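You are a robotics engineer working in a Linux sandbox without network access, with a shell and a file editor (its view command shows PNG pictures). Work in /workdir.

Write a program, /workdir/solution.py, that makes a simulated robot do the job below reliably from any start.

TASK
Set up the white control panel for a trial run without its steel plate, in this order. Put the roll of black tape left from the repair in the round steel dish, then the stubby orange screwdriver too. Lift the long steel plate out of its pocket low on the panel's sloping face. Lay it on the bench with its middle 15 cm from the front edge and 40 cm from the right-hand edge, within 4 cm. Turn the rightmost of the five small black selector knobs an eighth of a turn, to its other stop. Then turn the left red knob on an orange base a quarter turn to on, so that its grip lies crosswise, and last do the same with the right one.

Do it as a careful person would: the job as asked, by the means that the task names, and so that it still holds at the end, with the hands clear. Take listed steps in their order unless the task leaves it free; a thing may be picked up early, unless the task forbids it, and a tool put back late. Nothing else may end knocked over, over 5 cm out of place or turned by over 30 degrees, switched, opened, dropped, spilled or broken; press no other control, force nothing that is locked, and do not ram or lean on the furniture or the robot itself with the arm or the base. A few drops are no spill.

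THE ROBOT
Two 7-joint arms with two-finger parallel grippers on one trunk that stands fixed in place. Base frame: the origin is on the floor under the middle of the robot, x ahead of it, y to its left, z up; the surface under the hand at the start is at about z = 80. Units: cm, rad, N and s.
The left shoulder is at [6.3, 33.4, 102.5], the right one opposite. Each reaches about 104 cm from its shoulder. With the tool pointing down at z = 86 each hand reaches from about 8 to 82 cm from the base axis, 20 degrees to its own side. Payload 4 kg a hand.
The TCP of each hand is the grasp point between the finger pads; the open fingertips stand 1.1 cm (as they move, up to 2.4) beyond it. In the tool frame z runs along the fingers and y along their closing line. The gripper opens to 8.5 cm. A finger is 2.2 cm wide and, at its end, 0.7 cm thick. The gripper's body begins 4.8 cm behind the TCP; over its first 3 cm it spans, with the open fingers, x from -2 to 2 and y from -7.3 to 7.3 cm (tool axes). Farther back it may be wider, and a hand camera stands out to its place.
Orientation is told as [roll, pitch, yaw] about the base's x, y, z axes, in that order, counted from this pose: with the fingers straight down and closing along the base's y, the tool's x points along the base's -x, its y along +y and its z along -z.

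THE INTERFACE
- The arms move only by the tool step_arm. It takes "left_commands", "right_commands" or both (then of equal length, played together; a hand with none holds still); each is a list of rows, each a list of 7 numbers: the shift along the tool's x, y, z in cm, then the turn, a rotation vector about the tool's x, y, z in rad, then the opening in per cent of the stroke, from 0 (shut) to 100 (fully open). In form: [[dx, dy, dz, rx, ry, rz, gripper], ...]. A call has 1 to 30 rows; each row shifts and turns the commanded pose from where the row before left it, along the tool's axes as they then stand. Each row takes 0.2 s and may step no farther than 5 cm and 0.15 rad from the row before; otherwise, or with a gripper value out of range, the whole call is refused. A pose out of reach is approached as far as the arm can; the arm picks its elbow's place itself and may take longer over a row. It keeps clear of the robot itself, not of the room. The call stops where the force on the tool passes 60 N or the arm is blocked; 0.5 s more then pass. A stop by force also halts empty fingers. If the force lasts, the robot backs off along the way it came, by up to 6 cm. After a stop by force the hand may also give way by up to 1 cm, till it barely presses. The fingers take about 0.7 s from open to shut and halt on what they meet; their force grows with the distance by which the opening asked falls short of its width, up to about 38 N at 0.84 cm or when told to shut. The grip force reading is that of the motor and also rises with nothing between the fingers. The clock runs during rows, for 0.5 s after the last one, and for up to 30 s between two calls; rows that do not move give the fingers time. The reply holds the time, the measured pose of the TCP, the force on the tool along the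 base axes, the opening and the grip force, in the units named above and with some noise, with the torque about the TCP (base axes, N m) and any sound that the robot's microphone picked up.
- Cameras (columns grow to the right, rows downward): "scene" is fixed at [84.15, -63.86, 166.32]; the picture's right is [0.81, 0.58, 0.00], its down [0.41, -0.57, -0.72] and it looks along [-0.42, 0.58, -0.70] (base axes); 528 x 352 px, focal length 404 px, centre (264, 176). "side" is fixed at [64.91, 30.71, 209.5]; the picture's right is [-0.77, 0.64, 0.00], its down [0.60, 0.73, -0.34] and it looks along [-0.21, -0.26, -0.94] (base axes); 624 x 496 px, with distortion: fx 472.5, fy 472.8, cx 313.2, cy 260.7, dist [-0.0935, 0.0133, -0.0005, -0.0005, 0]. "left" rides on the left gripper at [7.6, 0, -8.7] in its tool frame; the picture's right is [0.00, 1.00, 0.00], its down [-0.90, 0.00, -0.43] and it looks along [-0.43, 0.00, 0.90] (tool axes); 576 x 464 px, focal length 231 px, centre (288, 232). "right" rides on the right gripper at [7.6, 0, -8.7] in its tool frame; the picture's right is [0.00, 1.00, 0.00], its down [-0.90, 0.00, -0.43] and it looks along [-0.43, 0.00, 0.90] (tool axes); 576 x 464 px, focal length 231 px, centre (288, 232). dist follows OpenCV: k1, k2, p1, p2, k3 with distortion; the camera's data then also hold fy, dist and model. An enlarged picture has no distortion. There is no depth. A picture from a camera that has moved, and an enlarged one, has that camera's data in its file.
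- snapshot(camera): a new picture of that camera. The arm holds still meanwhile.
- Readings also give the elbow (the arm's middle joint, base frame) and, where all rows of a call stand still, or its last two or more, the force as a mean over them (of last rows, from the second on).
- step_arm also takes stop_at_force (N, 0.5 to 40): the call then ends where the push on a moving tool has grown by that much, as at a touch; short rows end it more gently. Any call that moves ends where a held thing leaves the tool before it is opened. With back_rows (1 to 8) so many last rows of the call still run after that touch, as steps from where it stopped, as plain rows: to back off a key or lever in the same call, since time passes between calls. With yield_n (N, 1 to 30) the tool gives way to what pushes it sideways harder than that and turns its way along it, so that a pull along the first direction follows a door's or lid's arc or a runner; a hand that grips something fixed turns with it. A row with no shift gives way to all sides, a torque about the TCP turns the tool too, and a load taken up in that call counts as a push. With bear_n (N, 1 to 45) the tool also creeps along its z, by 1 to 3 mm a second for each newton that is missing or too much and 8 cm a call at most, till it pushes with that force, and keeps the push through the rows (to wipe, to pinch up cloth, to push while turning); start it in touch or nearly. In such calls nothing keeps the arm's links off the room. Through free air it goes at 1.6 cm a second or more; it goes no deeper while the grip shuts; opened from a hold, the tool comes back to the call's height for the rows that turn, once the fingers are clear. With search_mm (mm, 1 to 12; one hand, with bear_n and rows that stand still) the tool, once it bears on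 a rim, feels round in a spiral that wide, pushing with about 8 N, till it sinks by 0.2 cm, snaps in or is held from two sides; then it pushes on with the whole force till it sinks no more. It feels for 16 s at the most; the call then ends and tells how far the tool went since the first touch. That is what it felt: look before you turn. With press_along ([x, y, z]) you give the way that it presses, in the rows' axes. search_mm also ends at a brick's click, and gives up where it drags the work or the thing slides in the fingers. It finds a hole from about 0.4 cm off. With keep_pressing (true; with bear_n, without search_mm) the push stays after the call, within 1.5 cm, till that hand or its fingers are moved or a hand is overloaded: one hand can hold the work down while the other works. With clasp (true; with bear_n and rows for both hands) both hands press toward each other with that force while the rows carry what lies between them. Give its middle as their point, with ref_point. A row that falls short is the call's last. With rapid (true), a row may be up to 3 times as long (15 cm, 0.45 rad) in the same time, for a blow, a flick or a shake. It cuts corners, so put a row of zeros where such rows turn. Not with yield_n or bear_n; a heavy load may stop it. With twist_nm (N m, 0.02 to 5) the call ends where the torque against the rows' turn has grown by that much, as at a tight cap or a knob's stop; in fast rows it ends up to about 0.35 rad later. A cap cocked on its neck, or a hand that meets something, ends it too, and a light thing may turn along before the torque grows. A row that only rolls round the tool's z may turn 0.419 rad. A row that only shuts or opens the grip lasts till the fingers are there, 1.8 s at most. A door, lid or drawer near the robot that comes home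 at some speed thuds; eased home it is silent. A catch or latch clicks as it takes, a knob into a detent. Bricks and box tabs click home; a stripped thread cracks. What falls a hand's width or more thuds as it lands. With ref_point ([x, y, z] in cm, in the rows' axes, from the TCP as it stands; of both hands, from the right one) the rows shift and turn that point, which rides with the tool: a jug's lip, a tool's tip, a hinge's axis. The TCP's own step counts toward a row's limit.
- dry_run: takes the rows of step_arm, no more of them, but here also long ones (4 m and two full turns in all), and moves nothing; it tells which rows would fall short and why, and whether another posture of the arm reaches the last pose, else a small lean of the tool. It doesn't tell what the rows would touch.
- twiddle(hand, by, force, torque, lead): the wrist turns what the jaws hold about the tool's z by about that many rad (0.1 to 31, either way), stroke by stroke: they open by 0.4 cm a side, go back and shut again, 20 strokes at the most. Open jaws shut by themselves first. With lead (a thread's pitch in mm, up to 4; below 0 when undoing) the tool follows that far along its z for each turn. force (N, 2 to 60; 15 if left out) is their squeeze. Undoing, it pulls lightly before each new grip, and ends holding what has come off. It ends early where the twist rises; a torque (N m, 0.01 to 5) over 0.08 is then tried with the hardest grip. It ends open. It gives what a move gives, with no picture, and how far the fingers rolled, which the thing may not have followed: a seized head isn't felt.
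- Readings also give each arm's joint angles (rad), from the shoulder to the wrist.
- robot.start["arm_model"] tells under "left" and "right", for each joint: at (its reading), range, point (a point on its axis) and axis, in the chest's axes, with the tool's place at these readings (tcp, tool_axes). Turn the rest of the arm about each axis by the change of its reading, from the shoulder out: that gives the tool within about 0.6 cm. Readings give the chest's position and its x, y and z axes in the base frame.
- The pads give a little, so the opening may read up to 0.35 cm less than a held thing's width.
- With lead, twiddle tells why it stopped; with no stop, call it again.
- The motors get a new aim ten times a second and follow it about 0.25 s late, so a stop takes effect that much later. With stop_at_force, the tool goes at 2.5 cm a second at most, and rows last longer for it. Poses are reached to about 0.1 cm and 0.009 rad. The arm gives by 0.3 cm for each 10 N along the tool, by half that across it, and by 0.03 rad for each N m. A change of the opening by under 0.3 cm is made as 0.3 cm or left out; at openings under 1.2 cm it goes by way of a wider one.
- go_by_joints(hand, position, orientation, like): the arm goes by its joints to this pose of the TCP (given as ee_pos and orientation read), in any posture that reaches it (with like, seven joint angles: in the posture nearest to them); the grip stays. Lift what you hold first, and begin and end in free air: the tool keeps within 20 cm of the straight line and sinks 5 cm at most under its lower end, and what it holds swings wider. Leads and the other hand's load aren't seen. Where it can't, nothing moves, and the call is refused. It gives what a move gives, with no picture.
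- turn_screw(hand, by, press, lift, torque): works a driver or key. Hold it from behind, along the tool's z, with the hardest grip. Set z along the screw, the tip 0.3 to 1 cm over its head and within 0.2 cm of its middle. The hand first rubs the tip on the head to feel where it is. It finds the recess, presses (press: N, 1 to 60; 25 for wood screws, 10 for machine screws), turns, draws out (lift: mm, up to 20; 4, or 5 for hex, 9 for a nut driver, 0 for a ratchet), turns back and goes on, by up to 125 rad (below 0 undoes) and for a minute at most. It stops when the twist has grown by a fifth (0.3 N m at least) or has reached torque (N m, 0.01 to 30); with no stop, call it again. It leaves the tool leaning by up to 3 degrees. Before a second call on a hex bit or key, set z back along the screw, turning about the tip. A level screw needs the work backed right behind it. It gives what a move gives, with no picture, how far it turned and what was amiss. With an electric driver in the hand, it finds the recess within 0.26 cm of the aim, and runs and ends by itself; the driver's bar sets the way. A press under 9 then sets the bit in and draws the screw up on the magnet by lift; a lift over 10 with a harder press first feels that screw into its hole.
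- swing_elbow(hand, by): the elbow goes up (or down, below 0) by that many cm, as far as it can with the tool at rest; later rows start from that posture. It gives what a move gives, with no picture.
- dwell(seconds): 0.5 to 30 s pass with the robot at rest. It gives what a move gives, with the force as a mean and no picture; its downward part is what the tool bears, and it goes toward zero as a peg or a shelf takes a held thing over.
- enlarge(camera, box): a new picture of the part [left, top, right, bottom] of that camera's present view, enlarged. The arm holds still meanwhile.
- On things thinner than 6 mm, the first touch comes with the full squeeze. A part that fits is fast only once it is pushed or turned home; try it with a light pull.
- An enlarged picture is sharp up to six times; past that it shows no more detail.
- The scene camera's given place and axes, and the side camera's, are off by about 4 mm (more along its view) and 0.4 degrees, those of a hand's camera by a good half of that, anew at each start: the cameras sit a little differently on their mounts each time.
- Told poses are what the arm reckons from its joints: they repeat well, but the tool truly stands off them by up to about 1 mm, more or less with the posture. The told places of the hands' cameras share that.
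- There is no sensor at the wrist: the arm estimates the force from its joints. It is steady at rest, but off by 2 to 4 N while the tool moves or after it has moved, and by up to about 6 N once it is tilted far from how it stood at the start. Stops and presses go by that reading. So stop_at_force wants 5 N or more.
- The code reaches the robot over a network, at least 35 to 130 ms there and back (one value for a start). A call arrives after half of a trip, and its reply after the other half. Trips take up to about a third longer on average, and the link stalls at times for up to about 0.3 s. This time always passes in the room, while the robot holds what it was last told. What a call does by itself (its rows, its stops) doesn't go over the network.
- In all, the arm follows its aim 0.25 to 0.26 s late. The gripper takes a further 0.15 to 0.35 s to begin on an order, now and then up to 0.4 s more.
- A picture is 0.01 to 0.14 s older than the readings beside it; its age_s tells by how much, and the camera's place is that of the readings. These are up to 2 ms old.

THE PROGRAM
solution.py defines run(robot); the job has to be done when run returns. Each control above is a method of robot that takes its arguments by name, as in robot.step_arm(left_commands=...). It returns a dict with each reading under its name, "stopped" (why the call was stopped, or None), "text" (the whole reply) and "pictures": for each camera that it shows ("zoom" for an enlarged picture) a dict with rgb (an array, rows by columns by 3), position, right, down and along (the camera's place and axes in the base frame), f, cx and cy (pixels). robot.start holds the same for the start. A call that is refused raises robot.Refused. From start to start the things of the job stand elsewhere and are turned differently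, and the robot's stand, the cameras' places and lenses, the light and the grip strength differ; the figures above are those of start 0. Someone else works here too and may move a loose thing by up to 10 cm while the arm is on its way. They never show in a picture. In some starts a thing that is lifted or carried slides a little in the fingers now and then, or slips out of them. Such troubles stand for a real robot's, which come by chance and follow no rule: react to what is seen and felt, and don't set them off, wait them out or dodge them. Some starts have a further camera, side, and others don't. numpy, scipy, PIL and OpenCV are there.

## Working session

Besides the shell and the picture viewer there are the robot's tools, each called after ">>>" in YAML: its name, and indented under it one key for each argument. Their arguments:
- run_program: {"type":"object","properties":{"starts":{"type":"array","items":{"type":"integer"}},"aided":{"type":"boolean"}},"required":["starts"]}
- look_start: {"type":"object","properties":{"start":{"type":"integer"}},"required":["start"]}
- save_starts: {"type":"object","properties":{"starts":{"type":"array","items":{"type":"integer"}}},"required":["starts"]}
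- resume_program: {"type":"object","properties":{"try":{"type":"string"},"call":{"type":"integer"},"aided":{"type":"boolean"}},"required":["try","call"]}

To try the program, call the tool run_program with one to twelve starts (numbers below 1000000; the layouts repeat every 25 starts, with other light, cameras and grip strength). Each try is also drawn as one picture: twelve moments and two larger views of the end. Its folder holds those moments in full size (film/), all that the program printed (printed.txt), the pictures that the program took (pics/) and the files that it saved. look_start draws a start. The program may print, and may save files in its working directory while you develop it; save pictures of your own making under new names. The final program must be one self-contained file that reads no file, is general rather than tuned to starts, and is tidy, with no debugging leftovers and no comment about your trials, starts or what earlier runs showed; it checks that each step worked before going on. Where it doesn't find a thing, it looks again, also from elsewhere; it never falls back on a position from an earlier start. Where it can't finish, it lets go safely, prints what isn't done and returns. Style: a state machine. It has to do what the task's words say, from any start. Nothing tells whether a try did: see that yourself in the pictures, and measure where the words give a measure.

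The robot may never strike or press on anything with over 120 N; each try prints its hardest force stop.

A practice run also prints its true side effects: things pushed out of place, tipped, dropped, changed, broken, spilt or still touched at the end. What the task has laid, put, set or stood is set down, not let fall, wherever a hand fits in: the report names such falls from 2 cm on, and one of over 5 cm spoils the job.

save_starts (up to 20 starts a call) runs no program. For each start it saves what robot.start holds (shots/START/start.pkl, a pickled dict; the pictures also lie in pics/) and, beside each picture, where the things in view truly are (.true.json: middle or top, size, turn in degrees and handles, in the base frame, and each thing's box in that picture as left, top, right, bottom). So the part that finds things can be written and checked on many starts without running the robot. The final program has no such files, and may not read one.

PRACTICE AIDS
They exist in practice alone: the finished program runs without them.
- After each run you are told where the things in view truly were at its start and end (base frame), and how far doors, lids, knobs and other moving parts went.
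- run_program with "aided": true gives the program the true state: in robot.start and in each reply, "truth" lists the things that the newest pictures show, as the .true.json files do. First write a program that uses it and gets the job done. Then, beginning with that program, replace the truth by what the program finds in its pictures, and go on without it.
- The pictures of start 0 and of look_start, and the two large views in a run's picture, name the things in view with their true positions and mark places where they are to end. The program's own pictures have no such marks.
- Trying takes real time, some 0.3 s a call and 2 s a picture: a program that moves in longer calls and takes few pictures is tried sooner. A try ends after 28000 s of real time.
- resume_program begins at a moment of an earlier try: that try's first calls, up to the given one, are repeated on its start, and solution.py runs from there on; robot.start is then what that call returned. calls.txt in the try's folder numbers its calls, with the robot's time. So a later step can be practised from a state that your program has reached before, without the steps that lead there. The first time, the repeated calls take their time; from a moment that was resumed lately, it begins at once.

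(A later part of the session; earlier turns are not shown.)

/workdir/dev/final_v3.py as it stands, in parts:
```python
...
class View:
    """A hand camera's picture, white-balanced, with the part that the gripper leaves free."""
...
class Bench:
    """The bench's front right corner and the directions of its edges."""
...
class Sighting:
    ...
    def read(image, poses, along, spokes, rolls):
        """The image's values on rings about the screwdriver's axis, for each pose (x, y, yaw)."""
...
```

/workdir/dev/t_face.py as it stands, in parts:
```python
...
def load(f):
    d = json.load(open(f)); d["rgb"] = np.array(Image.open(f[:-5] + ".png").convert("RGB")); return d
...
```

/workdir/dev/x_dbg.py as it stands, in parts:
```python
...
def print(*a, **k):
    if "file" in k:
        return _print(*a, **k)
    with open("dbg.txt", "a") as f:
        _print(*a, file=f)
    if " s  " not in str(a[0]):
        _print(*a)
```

View /tmp/a.png

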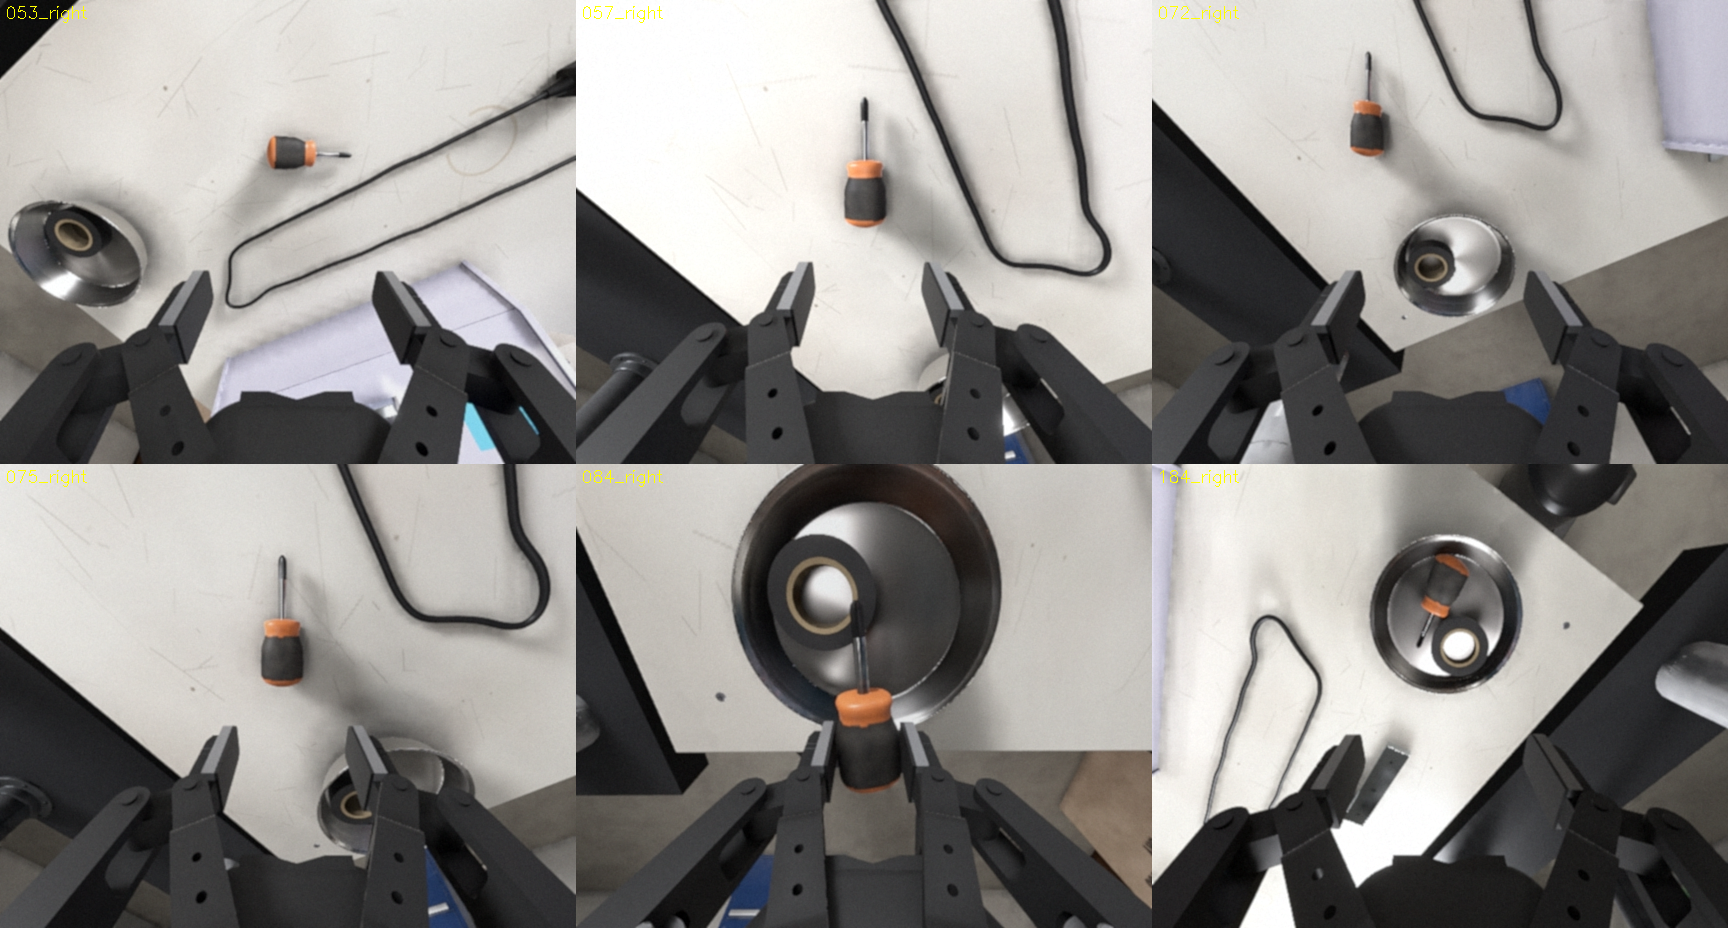

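```bash
cd /workdir && cat > dev/t_where.py <<'EOF'
"""Where the finder puts the tape / screwdriver in each saved hand picture of a run."""
import sys, json, glob, numpy as np
from PIL import Image
class M: pass
S = M(); exec(open("/workdir/dev/final_v3.py").read(), S.__dict__)
run, what, n = sys.argv[1], sys.argv[2], int(sys.argv[3]); near = np.array([float(sys.argv[4]), float(sys.argv[5]), 80])
bench = S.Bench(np.array([0.0, -40, 80]), 0.0); bench.holds = lambda p, m=0: np.ones(np.shape(p)[:-1], bool)
files = [f for f in sorted(glob.glob(run + "/pics/*.json")) if not f.split("/")[-1].startswith("000") and "zoom" not in f][:n]
for f in files:
    d = json.load(open(f)); d["rgb"] = np.array(Image.open(f[:-5] + ".png").convert("RGB"))
    s = getattr(S, "find_" + what)(S.View(d, 8.5), bench, near, 22)
    print(f.split("/")[-1], np.round(d["position"]), s and (s.place[:2].round(1), round(s.score, 2)))
EOF
python3 dev/t_where.py runs/026_start20617 tape 8 20.6 8; echo; python3 dev/t_where.py runs/026_start20213 tape 10 36 22
```

```text
001_right.json [ 27. -31. 132.] (array([20.5,  8.5]), 0.2)
002_left.json [ 29.   6. 129.] (array([20.8,  8. ]), 0.25)
008_right.json [ 27. -22. 121.] None
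015_left.json [ 23.   7. 107.] (array([20.4,  8.2]), 0.26)
018_left.json [25.  6. 99.] (array([20.4,  8.2]), 0.3)
029_left.json [ 23.   7. 108.] (array([24.9,  0.6]), 0.35)
033_left.json [29. -2. 99.] (array([25. ,  0.5]), 0.31)
042_left.json [ 27. -35.  98.] None

001_right.json [ 27. -14. 129.] (array([39. , 32.3]), 0.34)
002_left.json [ 28.  12. 129.] (array([39.5, 31.7]), 0.38)
008_right.json [ 27. -22. 121.] None
015_left.json [ 42.  30. 108.] (array([39.7, 32. ]), 0.36)
018_left.json [ 44.  30. 100.] (array([39.7, 32. ]), 0.32)
033_left.json [ 39.  -4. 108.] (array([38.2,  1.2]), 0.33)
036_left.json [ 43.  -1. 100.] (array([38.2,  1.2]), 0.33)
048_left.json [ 41.  -0. 108.] (array([38.4,  1.2]), 0.37)
052_left.json [43. -1. 99.] (array([38.3,  1.3]), 0.32)
061_left.json [ 28. -21.  97.] None
```

>>> run_program:
  starts: [30000,30101,30202,30303,30404,30505,30606,30707,30808,30909,31010,31123]

```text
start 30000: the program ran to its end; ended at 211 s after 142 calls; force stops 0; side effects: none; picture: runs/027_start30000/film.png
truly, at the start (base frame, cm): insulating tape middle [16.2, 22.2, 80.9], turned -2.0 degrees; steel parts dish middle [27.5, -29.3, 82.1], turned 139.0 degrees; stubby screwdriver middle [31.3, 9.3, 81.6], turned 174.0 degrees; steel armature plate middle [63.6, -15.1, 92.0], turned -90.0 degrees; bench front strip top [27.0, 12.0, 80.0], turned -90.0 degrees; fifth selector knob middle [75.0, -23.2, 105.3], turned to 0.0 degrees (shut 0.0, open 45.0); left isolator knob middle [69.0, -14.3, 100.6], turned to 0.0 degrees (shut 0.0, open 90.0); right isolator knob middle [69.1, -22.6, 100.6], turned to 0.0 degrees (shut 0.0, open 90.0); mains lead middle [46.9, 11.6, 80.5]; first selector knob middle [75.0, 3.6, 105.3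], turned to 0.0 degrees (shut 0.0, open 45.0); fourth selector knob middle [75.0, -16.5, 105.3], turned to 0.0 degrees (shut 0.0, open 45.0); mains lead connector middle [42.8, 24.4, 81.0], turned 0.0 degrees; second selector knob middle [75.0, -3.1, 105.3], turned to 0.0 degrees (shut 0.0, open 45.0); third selector knob middle [75.0, -9.8, 105.3], turned to 0.0 degrees (shut 0.0, open 45.0)
truly, at the end (base frame, cm): insulating tape middle [24.9, -27.9, 82.3], turned -26.0 degrees; steel parts dish middle [27.5, -29.3, 82.1], turned 139.0 degrees; stubby screwdriver middle [28.4, -31.2, 83.0], turned -150.0 degrees; steel armature plate middle [29.1, -4.0, 80.5], turned -90.0 degrees; bench front strip top [27.0, 12.0, 80.0], turned -90.0 degrees; fifth selector knob middle [75.0, -23.2, 105.3], turned to 45.0 degrees (shut 0.0, open 45.0); left isolator knob middle [69.0, -14.3, 100.5], turned to 90.0 degrees (shut 0.0, open 90.0); right isolator knob middle [69.1, -22.6, 100.6], turned to 90.0 degrees (shut 0.0, open 90.0); bolt middle [22.0, 74.0, 80.9], turned -20.0 degrees; wing nut middle [30.0, 73.5, 81.0], turned -40.0 degrees; nut middle [36.0, 72.0, 80.4], turned -80.0 degrees; sponge middle [45.0, 65.0, 81.6]; mains lead plug middle [48.3, 55.0, 82.5], turned -90.0 degrees; cartridge fuse middle [51.0, 71.0, 81.1], turned 0.0 degrees; duster cloth middle [27.2, 91.8, 80.1], its own corners [[15.4, 102.5, 80.1], [16.4, 80.7, 80.2], [38.4, 81.6, 80.2], [37.4, 103.3, 80.1]], 100% lying open; cartridge fuse middle [51.0, 74.2, 81.1], turned 0.0 degrees
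truly, parts that move: fifth selector knob turns from 0 (shut) to 45 (open) degrees: 0 at the start, -0.1 to 45 on the way, 45 at the end; left isolator knob turns from 0 (shut) to 90 (open) degrees: 0 at the start, 0 to 90 on the way, 90 at the end; right isolator knob turns from 0 (shut) to 90 (open) degrees: 0 at the start, 0 to 90 on the way, 90 at the end; first selector knob turns from 0 (shut) to 45 (open) degrees: 0 at the start, 0 to 0 on the way, 0 at the end; fourth selector knob turns from 0 (shut) to 45 (open) degrees: 0 at the start, 0 to 0 on the way, 0 at the end; second selector knob turns from 0 (shut) to 45 (open) degrees: 0 at the start, 0 to 0 on the way, 0 at the end; third selector knob turns from 0 (shut) to 45 (open) degrees: 0 at the start, 0 to 0 on the way, 0 at the end; bench socket knob turns from -45 (shut) to 45 (open) degrees: 45 at the start, 45 to 45 on the way, 45 at the end
   0.0 s  survey
   8.0 s  find tape
  20.5 s  pick tape
  32.4 s  put tape
  49.4 s  find tape
  51.8 s  find screwdriver
  60.9 s  pick screwdriver
  72.0 s  put screwdriver
  87.7 s  find screwdriver
  90.0 s  find panel
 116.8 s  find plate
 116.8 s  lift plate
 132.8 s  put plate
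 148.3 s  find plate
 150.3 s  turn selector
 170.2 s  turn left knob
 185.6 s  turn right knob
 202.8 s  review
The job is done.

start 30101: the program ran to its end; ended at 181 s after 128 calls; force stops 0; side effects: none; picture: runs/027_start30101/film.png
truly, at the start (base frame, cm): insulating tape middle [30.1, 21.2, 80.9], turned 4.0 degrees; steel parts dish middle [34.3, -25.1, 82.1], turned -133.0 degrees; stubby screwdriver middle [35.2, 6.9, 81.6], turned 154.0 degrees; steel armature plate middle [68.6, -10.1, 92.0], turned -90.0 degrees; bench front strip top [32.0, 17.0, 80.0], turned -90.0 degrees; fifth selector knob middle [80.0, -18.2, 105.3], turned to 0.0 degrees (shut 0.0, open 45.0); left isolator knob middle [74.0, -9.3, 100.6], turned to 0.0 degrees (shut 0.0, open 90.0); right isolator knob middle [74.1, -17.6, 100.6], turned to 0.0 degrees (shut 0.0, open 90.0)
truly, at the end (base frame, cm): insulating tape middle [37.2, -26.0, 82.3], turned -26.0 degrees; steel parts dish middle [34.3, -25.1, 82.1], turned -133.0 degrees; stubby screwdriver middle [33.1, -24.3, 83.0], turned 44.0 degrees; steel armature plate middle [34.4, 1.7, 80.5], turned -90.0 degrees; bench front strip top [32.0, 17.0, 80.0], turned -90.0 degrees; fifth selector knob middle [80.0, -18.2, 105.3], turned to 45.0 degrees (shut 0.0, open 45.0); left isolator knob middle [74.0, -9.3, 100.5], turned to 90.0 degrees (shut 0.0, open 90.0); right isolator knob middle [74.1, -17.6, 100.6], turned to 90.0 degrees (shut 0.0, open 90.0); bolt middle [27.0, 79.0, 80.9], turned -20.0 degrees; wing nut middle [35.0, 78.5, 81.0], turned -40.0 degrees; nut middle [41.0, 77.0, 80.4], turned -80.0 degrees; sponge middle [50.0, 70.0, 81.6]; mains lead plug middle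 [53.3, 60.0, 82.5], turned -90.0 degrees; bench socket knob middle [57.0, 52.5, 83.2], turned to 45.0 degrees (shut -45.0, open 45.0); cartridge fuse middle [56.0, 76.0, 81.1], turned 0.0 degrees; duster cloth middle [32.3, 96.8, 80.1], its own corners [[20.4, 107.5, 80.1], [21.4, 85.7, 80.2], [43.4, 86.6, 80.2], [42.4, 108.3, 80.1]], 100% lying open
truly, parts that move: fifth selector knob turns from 0 (shut) to 45 (open) degrees: 0 at the start, 0 to 45 on the way, 45 at the end; left isolator knob turns from 0 (shut) to 90 (open) degrees: 0 at the start, 0 to 90 on the way, 90 at the end; right isolator knob turns from 0 (shut) to 90 (open) degrees: 0 at the start, 0 to 90 on the way, 90 at the end; bench socket knob turns from -45 (shut) to 45 (open) degrees: 45 at the start, 45 to 45 on the way, 45 at the end; supply changeover knob turns from -45 (shut) to 45 (open) degrees: -45 at the start, -45 to -45 on the way, -45 at the end; second selector knob turns from 0 (shut) to 45 (open) degrees: 0 at the start, 0 to 0 on the way, 0 at the end; fourth selector knob turns from 0 (shut) to 45 (open) degrees: 0 at the start, 0 to 0 on the way, 0 at the end; third selector knob turns from 0 (shut) to 45 (open) degrees: 0 at the start, 0 to 0 on the way, 0 at the end
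   0.0 s  survey
   0.0 s  find tape
  15.8 s  pick tape
  26.2 s  put tape
  41.0 s  find tape
  43.4 s  find screwdriver
  46.7 s  pick screwdriver
  57.4 s  put screwdriver
  72.4 s  find screwdriver
  74.6 s  find panel
  88.3 s  find plate
  88.3 s  lift plate
 103.5 s  put plate
 118.6 s  find plate
 120.4 s  turn selector
 141.0 s  turn left knob
 156.1 s  turn right knob
 172.7 s  review
The job is done.

start 30202: the program ran to its end; ended at 209 s after 139 calls; force stops 0; side effects: none; picture: runs/027_start30202/film.png
truly, at the start (base frame, cm): insulating tape middle [31.3, 23.4, 80.9], turned 175.0 degrees; steel parts dish middle [29.2, -23.4, 82.1], turned 87.0 degrees; stubby screwdriver middle [35.5, 10.7, 81.6], turned 143.0 degrees; steel armature plate middle [63.6, -10.1, 92.0], turned -90.0 degrees; bench front strip top [27.0, 17.0, 80.0], turned -90.0 degrees; fifth selector knob middle [75.0, -18.2, 105.3], turned to 0.0 degrees (shut 0.0, open 45.0); left isolator knob middle [69.0, -9.3, 100.6], turned to 0.0 degrees (shut 0.0, open 90.0); right isolator knob middle [69.1, -17.6, 100.6], turned to 0.0 degrees (shut 0.0, open 90.0); first selector knob middle [75.0, 8.6, 105.3], turned to 0.0 degrees (shut 0.0, open 45.0); mains lead middle [46.9, 16.6, 80.5]; second selector knob middle [75.0, 1.9, 105.3], turned to 0.0 degrees (shut 0.0, open 45.0); third selector knob middle [75.0, -4.8, 105.3], turned to 0.0 degrees (shut 0.0, open 45.0); first breaker switch middle [80.2, 9.4, 109.5], turned to -0.0 degrees (shut 0.0, open 76.0); second breaker switch middle [80.2, 7.6, 109.5], turned to -0.0 degrees (shut 0.0, open 76.0); mains lead connector middle [42.8, 29.4, 81.0], turned 0.0 degrees; third breaker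 switch middle [80.2, 5.8, 109.5], turned to -0.0 degrees (shut 0.0, open 76.0)
truly, at the end (base frame, cm): insulating tape middle [27.7, -26.0, 82.3], turned -125.0 degrees; steel parts dish middle [29.2, -23.4, 82.1], turned 87.0 degrees; stubby screwdriver middle [29.5, -21.5, 83.0], turned 178.0 degrees; steel armature plate middle [29.3, 0.8, 80.5], turned -90.0 degrees; bench front strip top [27.0, 17.0, 80.0], turned -90.0 degrees; fifth selector knob middle [75.0, -18.2, 105.3], turned to 45.0 degrees (shut 0.0, open 45.0); left isolator knob middle [69.0, -9.3, 100.5], turned to 90.0 degrees (shut 0.0, open 90.0); right isolator knob middle [69.1, -17.6, 100.6], turned to 90.0 degrees (shut 0.0, open 90.0); bolt middle [22.0, 79.0, 80.9], turned -20.0 degrees; wing nut middle [30.0, 78.5, 81.0], turned -40.0 degrees; nut middle [36.0, 77.0, 80.4], turned -80.0 degrees; sponge middle [45.0, 70.0, 81.6]; mains lead plug middle [48.3, 60.0, 82.5], turned -90.0 degrees; bench socket knob middle [52.0, 52.5, 83.2], turned to 45.0 degrees (shut -45.0, open 45.0); cartridge fuse middle [51.0, 76.0, 81.1], turned 0.0 degrees; cartridge fuse middle [51.0, 79.2, 81.1], turned 0.0 degrees
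truly, parts that move: fifth selector knob turns from 0 (shut) to 45 (open) degrees: 0 at the start, 0 to 45 on the way, 45 at the end; left isolator knob turns from 0 (shut) to 90 (open) degrees: 0 at the start, 0 to 90 on the way, 90 at the end; right isolator knob turns from 0 (shut) to 90 (open) degrees: 0 at the start, 0 to 90 on the way, 90 at the end; first selector knob turns from 0 (shut) to 45 (open) degrees: 0 at the start, 0 to 0 on the way, 0 at the end; second selector knob turns from 0 (shut) to 45 (open) degrees: 0 at the start, 0 to 0 on the way, 0 at the end; third selector knob turns from 0 (shut) to 45 (open) degrees: 0 at the start, 0 to 0 on the way, 0 at the end; first breaker switch turns from 0 (shut) to 76 (open) degrees: -0 at the start, -0 to -0 on the way, -0 at the end; second breaker switch turns from 0 (shut) to 76 (open) degrees: -0 at the start, -0 to -0 on the way, -0 at the end
   0.0 s  survey
   0.0 s  find tape
  16.3 s  pick tape
  27.4 s  put tape
  43.8 s  find tape
  46.1 s  find screwdriver
  59.1 s  pick screwdriver
  69.5 s  put screwdriver
  86.4 s  find screwdriver
  88.6 s  find panel
 114.5 s  find plate
 114.5 s  lift plate
 130.1 s  put plate
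 145.6 s  find plate
 147.5 s  turn selector
 167.2 s  turn left knob
 183.2 s  turn right knob
 200.9 s  review
The job is done.

start 30303: the program ran to its end; ended at 193 s after 128 calls; force stops 0; side effects: none; picture: runs/027_start30303/film.png
truly, at the start (base frame, cm): insulating tape middle [17.5, 9.6, 80.9], turned 69.0 degrees; steel parts dish middle [22.1, -20.2, 82.1], turned 131.0 degrees; stubby screwdriver middle [35.6, 1.6, 81.6], turned 82.0 degrees; steel armature plate middle [63.6, -10.1, 92.0], turned -90.0 degrees; bench front strip top [27.0, 17.0, 80.0], turned -90.0 degrees; fifth selector knob middle [75.0, -18.2, 105.3], turned to 0.0 degrees (shut 0.0, open 45.0); left isolator knob middle [69.0, -9.3, 100.6], turned to 0.0 degrees (shut 0.0, open 90.0); right isolator knob middle [69.1, -17.6, 100.6], turned to 0.0 degrees (shut 0.0, open 90.0); first selector knob middle [75.0, 8.6, 105.3], turned to 0.0 degrees (shut 0.0, open 45.0); mains lead middle [46.9, 16.6, 80.5]; second selector knob middle [75.0, 1.9, 105.3], turned to 0.0 degrees (shut 0.0, open 45.0); third selector knob middle [75.0, -4.8, 105.3], turned to 0.0 degrees (shut 0.0, open 45.0); mains lead connector middle [42.8, 29.4, 81.0], turned 0.0 degrees; first breaker switch middle [80.2, 9.4, 109.5], turned to -0.0 degrees (shut 0.0, open 76.0); second breaker switch middle [80.2, 7.6, 109.5], turned to -0.0 degrees (shut 0.0, open 76.0)
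truly, at the end (base frame, cm): insulating tape middle [25.1, -20.2, 82.3], turned 69.0 degrees; steel parts dish middle [22.1, -20.2, 82.1], turned 131.0 degrees; stubby screwdriver middle [20.3, -19.2, 83.0], turned 50.0 degrees; steel armature plate middle [28.6, 1.1, 80.5], turned -89.0 degrees; bench front strip top [27.0, 17.0, 80.0], turned -90.0 degrees; fifth selector knob middle [75.0, -18.2, 105.3], turned to 45.0 degrees (shut 0.0, open 45.0); left isolator knob middle [69.0, -9.3, 100.5], turned to 90.0 degrees (shut 0.0, open 90.0); right isolator knob middle [69.1, -17.6, 100.6], turned to 90.0 degrees (shut 0.0, open 90.0); bolt middle [22.0, 79.0, 80.9], turned -20.0 degrees; wing nut middle [30.0, 78.5, 81.0], turned -40.0 degrees; nut middle [36.0, 77.0, 80.4], turned -80.0 degrees; sponge middle [45.0, 70.0, 81.6]; mains lead plug middle [48.3, 60.0, 82.5], turned -90.0 degrees; bench socket knob middle [52.0, 52.5, 83.2], turned to 45.0 degrees (shut -45.0, open 45.0); cartridge fuse middle [51.0, 76.0, 81.1], turned 0.0 degrees; cartridge fuse middle [51.0, 79.2, 81.1], turned 0.0 degrees
truly, parts that move: fifth selector knob turns from 0 (shut) to 45 (open) degrees: 0 at the start, 0 to 45 on the way, 45 at the end; left isolator knob turns from 0 (shut) to 90 (open) degrees: 0 at the start, 0 to 90 on the way, 90 at the end; right isolator knob turns from 0 (shut) to 90 (open) degrees: 0 at the start, 0 to 90 on the way, 90 at the end; first selector knob turns from 0 (shut) to 45 (open) degrees: 0 at the start, 0 to 0 on the way, 0 at the end; second selector knob turns from 0 (shut) to 45 (open) degrees: 0 at the start, 0 to 0 on the way, 0 at the end; third selector knob turns from 0 (shut) to 45 (open) degrees: 0 at the start, 0 to 0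 on the way, 0 at the end; first breaker switch turns from 0 (shut) to 76 (open) degrees: -0 at the start, -0 to -0 on the way, -0 at the end; second breaker switch turns from 0 (shut) to 76 (open) degrees: -0 at the start, -0 to -0 on the way, -0 at the end
   0.0 s  survey
   0.0 s  find tape
  13.1 s  pick tape
  24.2 s  put tape
  36.6 s  find tape
  39.2 s  find screwdriver
  42.0 s  pick screwdriver
  54.1 s  put screwdriver
  66.2 s  find screwdriver
  68.5 s  find panel
  94.9 s  find plate
  94.9 s  lift plate
 111.2 s  put plate
 127.0 s  find plate
 128.9 s  turn selector
 149.1 s  turn left knob
 165.8 s  turn right knob
 183.8 s  review
The job is done.

start 30404: the program ran to its end; ended at 195 s after 126 calls; force stops 0; side effects: none; picture: runs/027_start30404/film.png
truly, at the start (base frame, cm): insulating tape middle [29.4, -2.1, 80.9], turned 79.0 degrees; steel parts dish middle [32.0, -26.1, 82.1], turned 84.0 degrees; stubby screwdriver middle [44.9, -7.1, 81.6], turned -141.0 degrees; steel armature plate middle [73.6, -15.1, 92.0], turned -90.0 degrees; bench front strip top [37.0, 12.0, 80.0], turned -90.0 degrees; fifth selector knob middle [85.0, -23.2, 105.3], turned to 0.0 degrees (shut 0.0, open 45.0); left isolator knob middle [79.0, -14.3, 100.6], turned to 0.0 degrees (shut 0.0, open 90.0); right isolator knob middle [79.1, -22.6, 100.6], turned to 0.0 degrees (shut 0.0, open 90.0)
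truly, at the end (base frame, cm): insulating tape middle [29.3, -24.8, 82.3], turned 58.0 degrees; steel parts dish middle [32.0, -26.1, 82.1], turned 85.0 degrees; stubby screwdriver middle [33.2, -27.2, 83.0], turned -152.0 degrees; steel armature plate middle [38.7, -4.1, 80.5], turned -90.0 degrees; bench front strip top [37.0, 12.0, 80.0], turned -90.0 degrees; fifth selector knob middle [85.0, -23.2, 105.3], turned to 45.0 degrees (shut 0.0, open 45.0); left isolator knob middle [79.0, -14.3, 100.5], turned to 90.0 degrees (shut 0.0, open 90.0); right isolator knob middle [79.1, -22.6, 100.6], turned to 90.0 degrees (shut 0.0, open 90.0); bolt middle [32.0, 74.0, 80.9], turned -20.0 degrees; wing nut middle [40.0, 73.5, 81.0], turned -40.0 degrees; nut middle [46.0, 72.0, 80.4], turned -80.0 degrees; sponge middle [55.0, 65.0, 81.6]; duster cloth middle [37.2, 91.8, 80.1], its own corners [[25.4, 102.5, 80.1], [26.4, 80.7, 80.2], [48.4, 81.6, 80.2], [47.4, 103.3, 80.1]], 100% lying open; mains lead plug middle [58.3, 55.0, 82.5], turned -90.0 degrees
truly, parts that move: fifth selector knob turns from 0 (shut) to 45 (open) degrees: 0 at the start, 0 to 45 on the way, 45 at the end; left isolator knob turns from 0 (shut) to 90 (open) degrees: 0 at the start, 0 to 90 on the way, 90 at the end; right isolator knob turns from 0 (shut) to 90 (open) degrees: 0 at the start, 0 to 90 on the way, 90 at the end; third selector knob turns from 0 (shut) to 45 (open) degrees: 0 at the start, 0 to 0 on the way, 0 at the end; second selector knob turns from 0 (shut) to 45 (open) degrees: 0 at the start, 0 to 0 on the way, 0 at the end; fourth selector knob turns from 0 (shut) to 45 (open) degrees: 0 at the start, 0 to 0 on the way, 0 at the end; first selector knob turns from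 0 (shut) to 45 (open) degrees: 0 at the start, 0 to 0 on the way, 0 at the end; earth leakage switch turns from 0 (shut) to 76 (open) degrees: -0 at the start, -0 to -0 on the way, -0 at the end
   0.0 s  survey
   0.0 s  find tape
  15.7 s  pick tape
  27.1 s  put tape
  39.9 s  find tape
  42.5 s  find screwdriver
  45.7 s  pick screwdriver
  59.1 s  put screwdriver
  72.7 s  find screwdriver
  75.0 s  find panel
  91.2 s  find plate
  91.2 s  lift plate
 110.3 s  put plate
 127.8 s  find plate
 129.8 s  turn selector
 151.0 s  turn left knob
 168.1 s  turn right knob
 185.9 s  review
The job is done.

start 30505: the program ran to its end; ended at 241 s after 162 calls; force stops 0; side effects: none; picture: runs/027_start30505/film.png
truly, at the start (base frame, cm): insulating tape middle [36.5, 24.1, 80.9], turned -5.0 degrees; steel parts dish middle [22.4, -22.1, 82.1], turned 113.0 degrees; stubby screwdriver middle [23.4, 7.5, 81.6], turned -148.0 degrees; steel armature plate middle [63.6, -10.1, 92.0], turned -90.0 degrees; bench front strip top [27.0, 17.0, 80.0], turned -90.0 degrees; fifth selector knob middle [75.0, -18.2, 105.3], turned to 0.0 degrees (shut 0.0, open 45.0); left isolator knob middle [69.0, -9.3, 100.6], turned to 0.0 degrees (shut 0.0, open 90.0); right isolator knob middle [69.1, -17.6, 100.6], turned to 0.0 degrees (shut 0.0, open 90.0); mains lead middle [46.9, 16.6, 80.5]; first selector knob middle [75.0, 8.6, 105.3], turned to 0.0 degrees (shut 0.0, open 45.0); second selector knob middle [75.0, 1.9, 105.3], turned to 0.0 degrees (shut 0.0, open 45.0); mains lead connector middle [42.8, 29.4, 81.0], turned 0.0 degrees; fourth selector knob middle [75.0, -11.5, 105.3], turned to 0.0 degrees (shut 0.0, open 45.0); third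 selector knob middle [75.0, -4.8, 105.3], turned to 0.0 degrees (shut 0.0, open 45.0)
truly, at the end (base frame, cm): insulating tape middle [26.3, -12.6, 82.3], turned 6.0 degrees; steel parts dish middle [27.5, -15.4, 82.1], turned 110.0 degrees; stubby screwdriver middle [28.0, -17.1, 83.0], turned 171.0 degrees; steel armature plate middle [29.5, 0.7, 80.5], turned -31.0 degrees; bench front strip top [27.0, 17.0, 80.0], turned -90.0 degrees; fifth selector knob middle [75.0, -18.2, 105.3], turned to 45.0 degrees (shut 0.0, open 45.0); left isolator knob middle [69.0, -9.3, 100.5], turned to 90.0 degrees (shut 0.0, open 90.0); right isolator knob middle [69.1, -17.6, 100.6], turned to 90.0 degrees (shut 0.0, open 90.0); bolt middle [22.0, 79.0, 80.9], turned -20.0 degrees; wing nut middle [30.0, 78.5, 81.0], turned -40.0 degrees; nut middle [36.0, 77.0, 80.4], turned -80.0 degrees; sponge middle [45.0, 70.0, 81.6]; mains lead plug middle [48.3, 60.0, 82.5], turned -90.0 degrees; mains lead middle [46.9, 16.6, 80.5]; bench socket knob middle [52.0, 52.5, 83.2], turned to 45.0 degrees (shut -45.0, open 45.0); cartridge fuse middle [51.0, 76.0, 81.1], turned 0.0 degrees
truly, parts that move: fifth selector knob turns from 0 (shut) to 45 (open) degrees: 0 at the start, 0 to 45 on the way, 45 at the end; left isolator knob turns from 0 (shut) to 90 (open) degrees: 0 at the start, 0 to 90 on the way, 90 at the end; right isolator knob turns from 0 (shut) to 90 (open) degrees: 0 at the start, 0 to 90 on the way, 90 at the end; first selector knob turns from 0 (shut) to 45 (open) degrees: 0 at the start, 0 to 0 on the way, 0 at the end; second selector knob turns from 0 (shut) to 45 (open) degrees: 0 at the start, 0 to 0 on the way, 0 at the end; fourth selector knob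 turns from 0 (shut) to 45 (open) degrees: 0 at the start, 0 to 0 on the way, 0 at the end; third selector knob turns from 0 (shut) to 45 (open) degrees: 0 at the start, 0 to 0 on the way, 0 at the end; bench socket knob turns from -45 (shut) to 45 (open) degrees: 45 at the start, 45 to 45 on the way, 45 at the end
   0.0 s  survey
   7.6 s  find tape
  21.6 s  pick tape
  32.7 s  put tape
          setback: the left hand has lost what it held
  42.8 s  find tape
  44.5 s  pick tape
  57.5 s  put tape
  67.7 s  find tape
  70.2 s  find screwdriver
  73.0 s  pick screwdriver
          setback: the left hand has lost what it held
  90.5 s  find screwdriver
  92.3 s  pick screwdriver
 103.1 s  put screwdriver
 115.7 s  find screwdriver
 118.1 s  find panel
 142.9 s  find plate
 142.9 s  lift plate
 158.9 s  put plate
 175.5 s  find plate
 177.0 s  turn selector
 198.2 s  turn left knob
 214.3 s  turn right knob
 231.4 s  review
The job is done.

start 30606: the program ran to its end; ended at 202 s after 134 calls; force stops 0; side effects: none; picture: runs/027_start30606/film.png
truly, at the start (base frame, cm): insulating tape middle [33.7, 12.0, 80.9], turned 1.0 degrees; steel parts dish middle [30.8, -28.1, 82.1], turned 80.0 degrees; stubby screwdriver middle [36.9, -5.2, 81.6], turned 71.0 degrees; steel armature plate middle [68.6, -20.1, 92.0], turned -90.0 degrees; bench front strip top [32.0, 7.0, 80.0], turned -90.0 degrees; fifth selector knob middle [80.0, -28.2, 105.3], turned to 0.0 degrees (shut 0.0, open 45.0); left isolator knob middle [74.0, -19.3, 100.6], turned to 0.0 degrees (shut 0.0, open 90.0); right isolator knob middle [74.1, -27.6, 100.6], turned to 0.0 degrees (shut 0.0, open 90.0); first selector knob middle [80.0, -1.4, 105.3], turned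 to 0.0 degrees (shut 0.0, open 45.0); second selector knob middle [80.0, -8.1, 105.3], turned to 0.0 degrees (shut 0.0, open 45.0); third selector knob middle [80.0, -14.8, 105.3], turned to 0.0 degrees (shut 0.0, open 45.0); first breaker switch middle [85.2, -0.6, 109.5], turned to -0.0 degrees (shut 0.0, open 76.0); mains lead middle [51.9, 6.6, 80.5]; second breaker switch middle [85.2, -2.4, 109.5], turned to -0.0 degrees (shut 0.0, open 76.0); third breaker switch middle [85.2, -4.2, 109.5], turned to -0.0 degrees (shut 0.0, open 76.0); fourth breaker switch middle [85.2, -6.0, 109.5], turned to -0.0 degrees (shut 0.0, open 76.0)
truly, at the end (base frame, cm): insulating tape middle [28.3, -26.5, 82.3], turned 1.0 degrees; steel parts dish middle [30.8, -28.1, 82.1], turned 80.0 degrees; stubby screwdriver middle [32.5, -28.7, 83.0], turned 105.0 degrees; steel armature plate middle [33.4, -9.0, 80.5], turned -90.0 degrees; bench front strip top [32.0, 7.0, 80.0], turned -90.0 degrees; fifth selector knob middle [80.0, -28.2, 105.3], turned to 45.0 degrees (shut 0.0, open 45.0); left isolator knob middle [74.0, -19.3, 100.5], turned to 90.0 degrees (shut 0.0, open 90.0); right isolator knob middle [74.1, -27.6, 100.6], turned to 90.0 degrees (shut 0.0, open 90.0); bolt middle [27.0, 69.0, 80.9], turned -20.0 degrees; wing nut middle [35.0, 68.5, 81.0], turned -40.0 degrees; nut middle [41.0, 67.0, 80.4], turned -80.0 degrees; duster cloth middle [32.2, 86.8, 80.1], its own corners [[20.4, 97.5, 80.1], [21.4, 75.7, 80.2], [43.4, 76.6, 80.2], [42.4, 98.3, 80.1]], 100% lying open; sponge middle [50.0, 60.0, 81.6]; mains lead middle [51.9, 6.6, 80.5]; mains lead plug middle [53.3, 50.0, 82.5], turned -90.0 degrees; cartridge fuse middle [56.0, 66.0, 81.1], turned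 0.0 degrees
truly, parts that move: fifth selector knob turns from 0 (shut) to 45 (open) degrees: 0 at the start, -0.2 to 45 on the way, 45 at the end; left isolator knob turns from 0 (shut) to 90 (open) degrees: 0 at the start, 0 to 90 on the way, 90 at the end; right isolator knob turns from 0 (shut) to 90 (open) degrees: 0 at the start, 0 to 90 on the way, 90 at the end; first selector knob turns from 0 (shut) to 45 (open) degrees: 0 at the start, 0 to 0 on the way, 0 at the end; second selector knob turns from 0 (shut) to 45 (open) degrees: 0 at the start, 0 to 0 on the way, 0 at the end; third selector knob turns from 0 (shut) to 45 (open) degrees: 0 at the start, 0 to 0 on the way, 0 at the end; first breaker switch turns from 0 (shut) to 76 (open) degrees: -0 at the start, -0 to -0 on the way, -0 at the end; second breaker switch turns from 0 (shut) to 76 (open) degrees: -0 at the start, -0 to -0 on the way, -0 at the end
   0.0 s  survey
   8.5 s  find tape
  22.1 s  pick tape
  33.2 s  put tape
  48.2 s  find tape
  50.8 s  find screwdriver
  53.5 s  pick screwdriver
  65.8 s  put screwdriver
  78.1 s  find screwdriver
  81.1 s  find panel
 105.7 s  find plate
 105.7 s  lift plate
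 122.2 s  put plate
 138.0 s  find plate
 139.5 s  turn selector
 158.5 s  turn left knob
 175.1 s  turn right knob
 193.6 s  review
The job is done.

start 30707: the program ran to its end; ended at 203 s after 126 calls; force stops 0; side effects: none; picture: runs/027_start30707/film.png
truly, at the start (base frame, cm): insulating tape middle [24.0, 20.6, 80.9], turned -156.0 degrees; steel parts dish middle [31.1, -18.8, 82.1], turned -50.0 degrees; stubby screwdriver middle [39.7, 14.7, 81.6], turned -32.0 degrees; steel armature plate middle [68.6, -0.1, 92.0], turned -90.0 degrees; bench front strip top [32.0, 27.0, 80.0], turned -90.0 degrees; fifth selector knob middle [80.0, -8.2, 105.3], turned to 0.0 degrees (shut 0.0, open 45.0); left isolator knob middle [74.0, 0.7, 100.6], turned to 0.0 degrees (shut 0.0, open 90.0); right isolator knob middle [74.1, -7.6, 100.6], turned to 0.0 degrees (shut 0.0, open 90.0)
truly, at the end (base frame, cm): insulating tape middle [28.4, -17.9, 82.3], turned -175.0 degrees; steel parts dish middle [31.2, -18.8, 82.1], turned -49.0 degrees; stubby screwdriver middle [33.0, -18.9, 83.0], turned 113.0 degrees; steel armature plate middle [33.8, 11.2, 80.5], turned -90.0 degrees; bench front strip top [32.0, 27.0, 80.0], turned -90.0 degrees; fifth selector knob middle [80.0, -8.2, 105.3], turned to 45.0 degrees (shut 0.0, open 45.0); left isolator knob middle [74.0, 0.7, 100.5], turned to 90.0 degrees (shut 0.0, open 90.0); right isolator knob middle [74.1, -7.6, 100.6], turned to 90.0 degrees (shut 0.0, open 90.0); bolt middle [27.0, 89.0, 80.9], turned -20.0 degrees; wing nut middle [35.0, 88.5, 81.0], turned -40.0 degrees; mains lead plug middle [53.3, 70.0, 82.5], turned -90.0 degrees; nut middle [41.0, 87.0, 80.4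], turned -80.0 degrees; sponge middle [50.0, 80.0, 81.6]; bench socket knob middle [57.0, 62.5, 83.2], turned to 45.0 degrees (shut -45.0, open 45.0); mains lead connector middle [47.8, 39.4, 81.0], turned 0.0 degrees
truly, parts that move: fifth selector knob turns from 0 (shut) to 45 (open) degrees: 0 at the start, 0 to 45 on the way, 45 at the end; left isolator knob turns from 0 (shut) to 90 (open) degrees: 0 at the start, 0 to 90 on the way, 90 at the end; right isolator knob turns from 0 (shut) to 90 (open) degrees: 0 at the start, 0 to 90 on the way, 90 at the end; bench socket knob turns from -45 (shut) to 45 (open) degrees: 45 at the start, 45 to 45 on the way, 45 at the end; supply changeover knob turns from -45 (shut) to 45 (open) degrees: -45 at the start, -45 to -45 on the way, -45 at the end; second selector knob turns from 0 (shut) to 45 (open) degrees: 0 at the start, 0 to 0 on the way, 0 at the end; first selector knob turns from 0 (shut) to 45 (open) degrees: 0 at the start, 0 to 0 on the way, 0 at the end; third selector knob turns from 0 (shut) to 45 (open) degrees: 0 at the start, 0 to 0 on the way, 0 at the end
   0.0 s  survey
   0.0 s  find tape
  16.0 s  pick tape
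  27.5 s  put tape
  42.0 s  find tape
  44.6 s  find screwdriver
  48.7 s  pick screwdriver
  59.7 s  put screwdriver
  74.8 s  find screwdriver
  87.6 s  find panel
 103.1 s  find plate
 103.1 s  lift plate
 119.6 s  put plate
 135.7 s  find plate
 137.7 s  turn selector
 158.5 s  turn left knob
 175.5 s  turn right knob
 193.5 s  review
The job is done.

start 30808: the program ran to its end; ended at 190 s after 129 calls; force stops 0; side effects: none; picture: runs/027_start30808/film.png
truly, at the start (base frame, cm): insulating tape middle [26.8, 18.3, 80.9], turned -50.0 degrees; steel parts dish middle [37.4, -27.0, 82.1], turned -171.0 degrees; stubby screwdriver middle [38.0, 3.9, 81.6], turned -174.0 degrees; steel armature plate middle [68.6, -10.1, 92.0], turned -90.0 degrees; bench front strip top [32.0, 17.0, 80.0], turned -90.0 degrees; fifth selector knob middle [80.0, -18.2, 105.3], turned to 0.0 degrees (shut 0.0, open 45.0); left isolator knob middle [74.0, -9.3, 100.6], turned to 0.0 degrees (shut 0.0, open 90.0); right isolator knob middle [74.1, -17.6, 100.6], turned to 0.0 degrees (shut 0.0, open 90.0); first selector knob middle [80.0, 8.6, 105.3], turned to 0.0 degrees (shut 0.0, open 45.0); second selector knob middle [80.0, 1.9, 105.3], turned to 0.0 degrees (shut 0.0, open 45.0); third selector knob middle [80.0, -4.8, 105.3], turned to 0.0 degrees (shut 0.0, open 45.0); fourth breaker switch middle [85.2, 4.0, 109.5], turned to -0.0 degrees (shut 0.0, open 76.0); fifth breaker switch middle [85.2, 2.2, 109.5], turned to -0.0 degrees (shut 0.0, open 76.0); first breaker switch middle [85.2, 9.4, 109.5], turned to -0.0 degrees (shut 0.0, open 76.0); fourth selector knob middle [80.0, -11.5, 105.3], turned to 0.0 degrees (shut 0.0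, open 45.0); sixth breaker switch middle [85.2, 0.4, 109.5], turned to -0.0 degrees (shut 0.0, open 76.0)
truly, at the end (base frame, cm): insulating tape middle [35.0, -25.1, 82.3], turned -57.0 degrees; steel parts dish middle [37.4, -27.0, 82.1], turned -171.0 degrees; stubby screwdriver middle [38.7, -28.1, 83.0], turned 79.0 degrees; steel armature plate middle [33.8, 0.7, 80.5], turned -90.0 degrees; bench front strip top [32.0, 17.0, 80.0], turned -90.0 degrees; fifth selector knob middle [80.0, -18.2, 105.3], turned to 45.0 degrees (shut 0.0, open 45.0); left isolator knob middle [74.0, -9.3, 100.5], turned to 90.0 degrees (shut 0.0, open 90.0); right isolator knob middle [74.1, -17.6, 100.6], turned to 90.0 degrees (shut 0.0, open 90.0); bolt middle [27.0, 79.0, 80.9], turned -20.0 degrees; wing nut middle [35.0, 78.5, 81.0], turned -40.0 degrees; nut middle [41.0, 77.0, 80.4], turned -80.0 degrees; sponge middle [50.0, 70.0, 81.6]; mains lead plug middle [53.3, 60.0, 82.5], turned -90.0 degrees; supply changeover knob middle [76.0, -27.1, 90.5], turned to -45.0 degrees (shut -45.0, open 45.0); bench socket knob middle [57.0, 52.5, 83.2], turned to 45.0 degrees (shut -45.0, open 45.0); cartridge fuse middle [56.0, 76.0, 81.1], turned 0.0 degrees
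truly, parts that move: fifth selector knob turns from 0 (shut) to 45 (open) degrees: 0 at the start, -0.6 to 45 on the way, 45 at the end; left isolator knob turns from 0 (shut) to 90 (open) degrees: 0 at the start, 0 to 90 on the way, 90 at the end; right isolator knob turns from 0 (shut) to 90 (open) degrees: 0 at the start, 0 to 90 on the way, 90 at the end; first selector knob turns from 0 (shut) to 45 (open) degrees: 0 at the start, 0 to 0 on the way, 0 at the end; second selector knob turns from 0 (shut) to 45 (open) degrees: 0 at the start, 0 to 0 on the way, 0 at the end; third selector knob turns from 0 (shut) to 45 (open) degrees: 0 at the start, 0 to 0 on the way, 0 at the end; fourth breaker switch turns from 0 (shut) to 76 (open) degrees: -0 at the start, -0 to -0 on the way, -0 at the end; fifth breaker switch turns from 0 (shut) to 76 (open) degrees: -0 at the start, -0 to -0 on the way, -0 at the end
   0.0 s  survey
   7.8 s  find tape
  18.1 s  pick tape
  28.9 s  put tape
  45.5 s  find tape
  47.9 s  find screwdriver
  51.3 s  pick screwdriver
  62.4 s  put screwdriver
  75.9 s  find screwdriver
  78.0 s  find panel
  93.3 s  find plate
  93.3 s  lift plate
 110.8 s  put plate
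 126.6 s  find plate
 128.4 s  turn selector
 148.1 s  turn left knob
 164.1 s  turn right knob
 180.8 s  review
The job is done.

start 30909: the program ran to its end; ended at 191 s after 126 calls; force stops 0; side effects: none; picture: runs/027_start30909/film.png
truly, at the start (base frame, cm): insulating tape middle [33.5, 29.9, 80.9], turned 152.0 degrees; steel parts dish middle [36.3, -21.4, 82.1], turned 94.0 degrees; stubby screwdriver middle [43.9, 15.8, 81.6], turned -152.0 degrees; steel armature plate middle [73.6, -5.1, 92.0], turned -90.0 degrees; bench front strip top [37.0, 22.0, 80.0], turned -90.0 degrees; fifth selector knob middle [85.0, -13.2, 105.3], turned to 0.0 degrees (shut 0.0, open 45.0); left isolator knob middle [79.0, -4.3, 100.6], turned to 0.0 degrees (shut 0.0, open 90.0); right isolator knob middle [79.1, -12.6, 100.6], turned to 0.0 degrees (shut 0.0, open 90.0)
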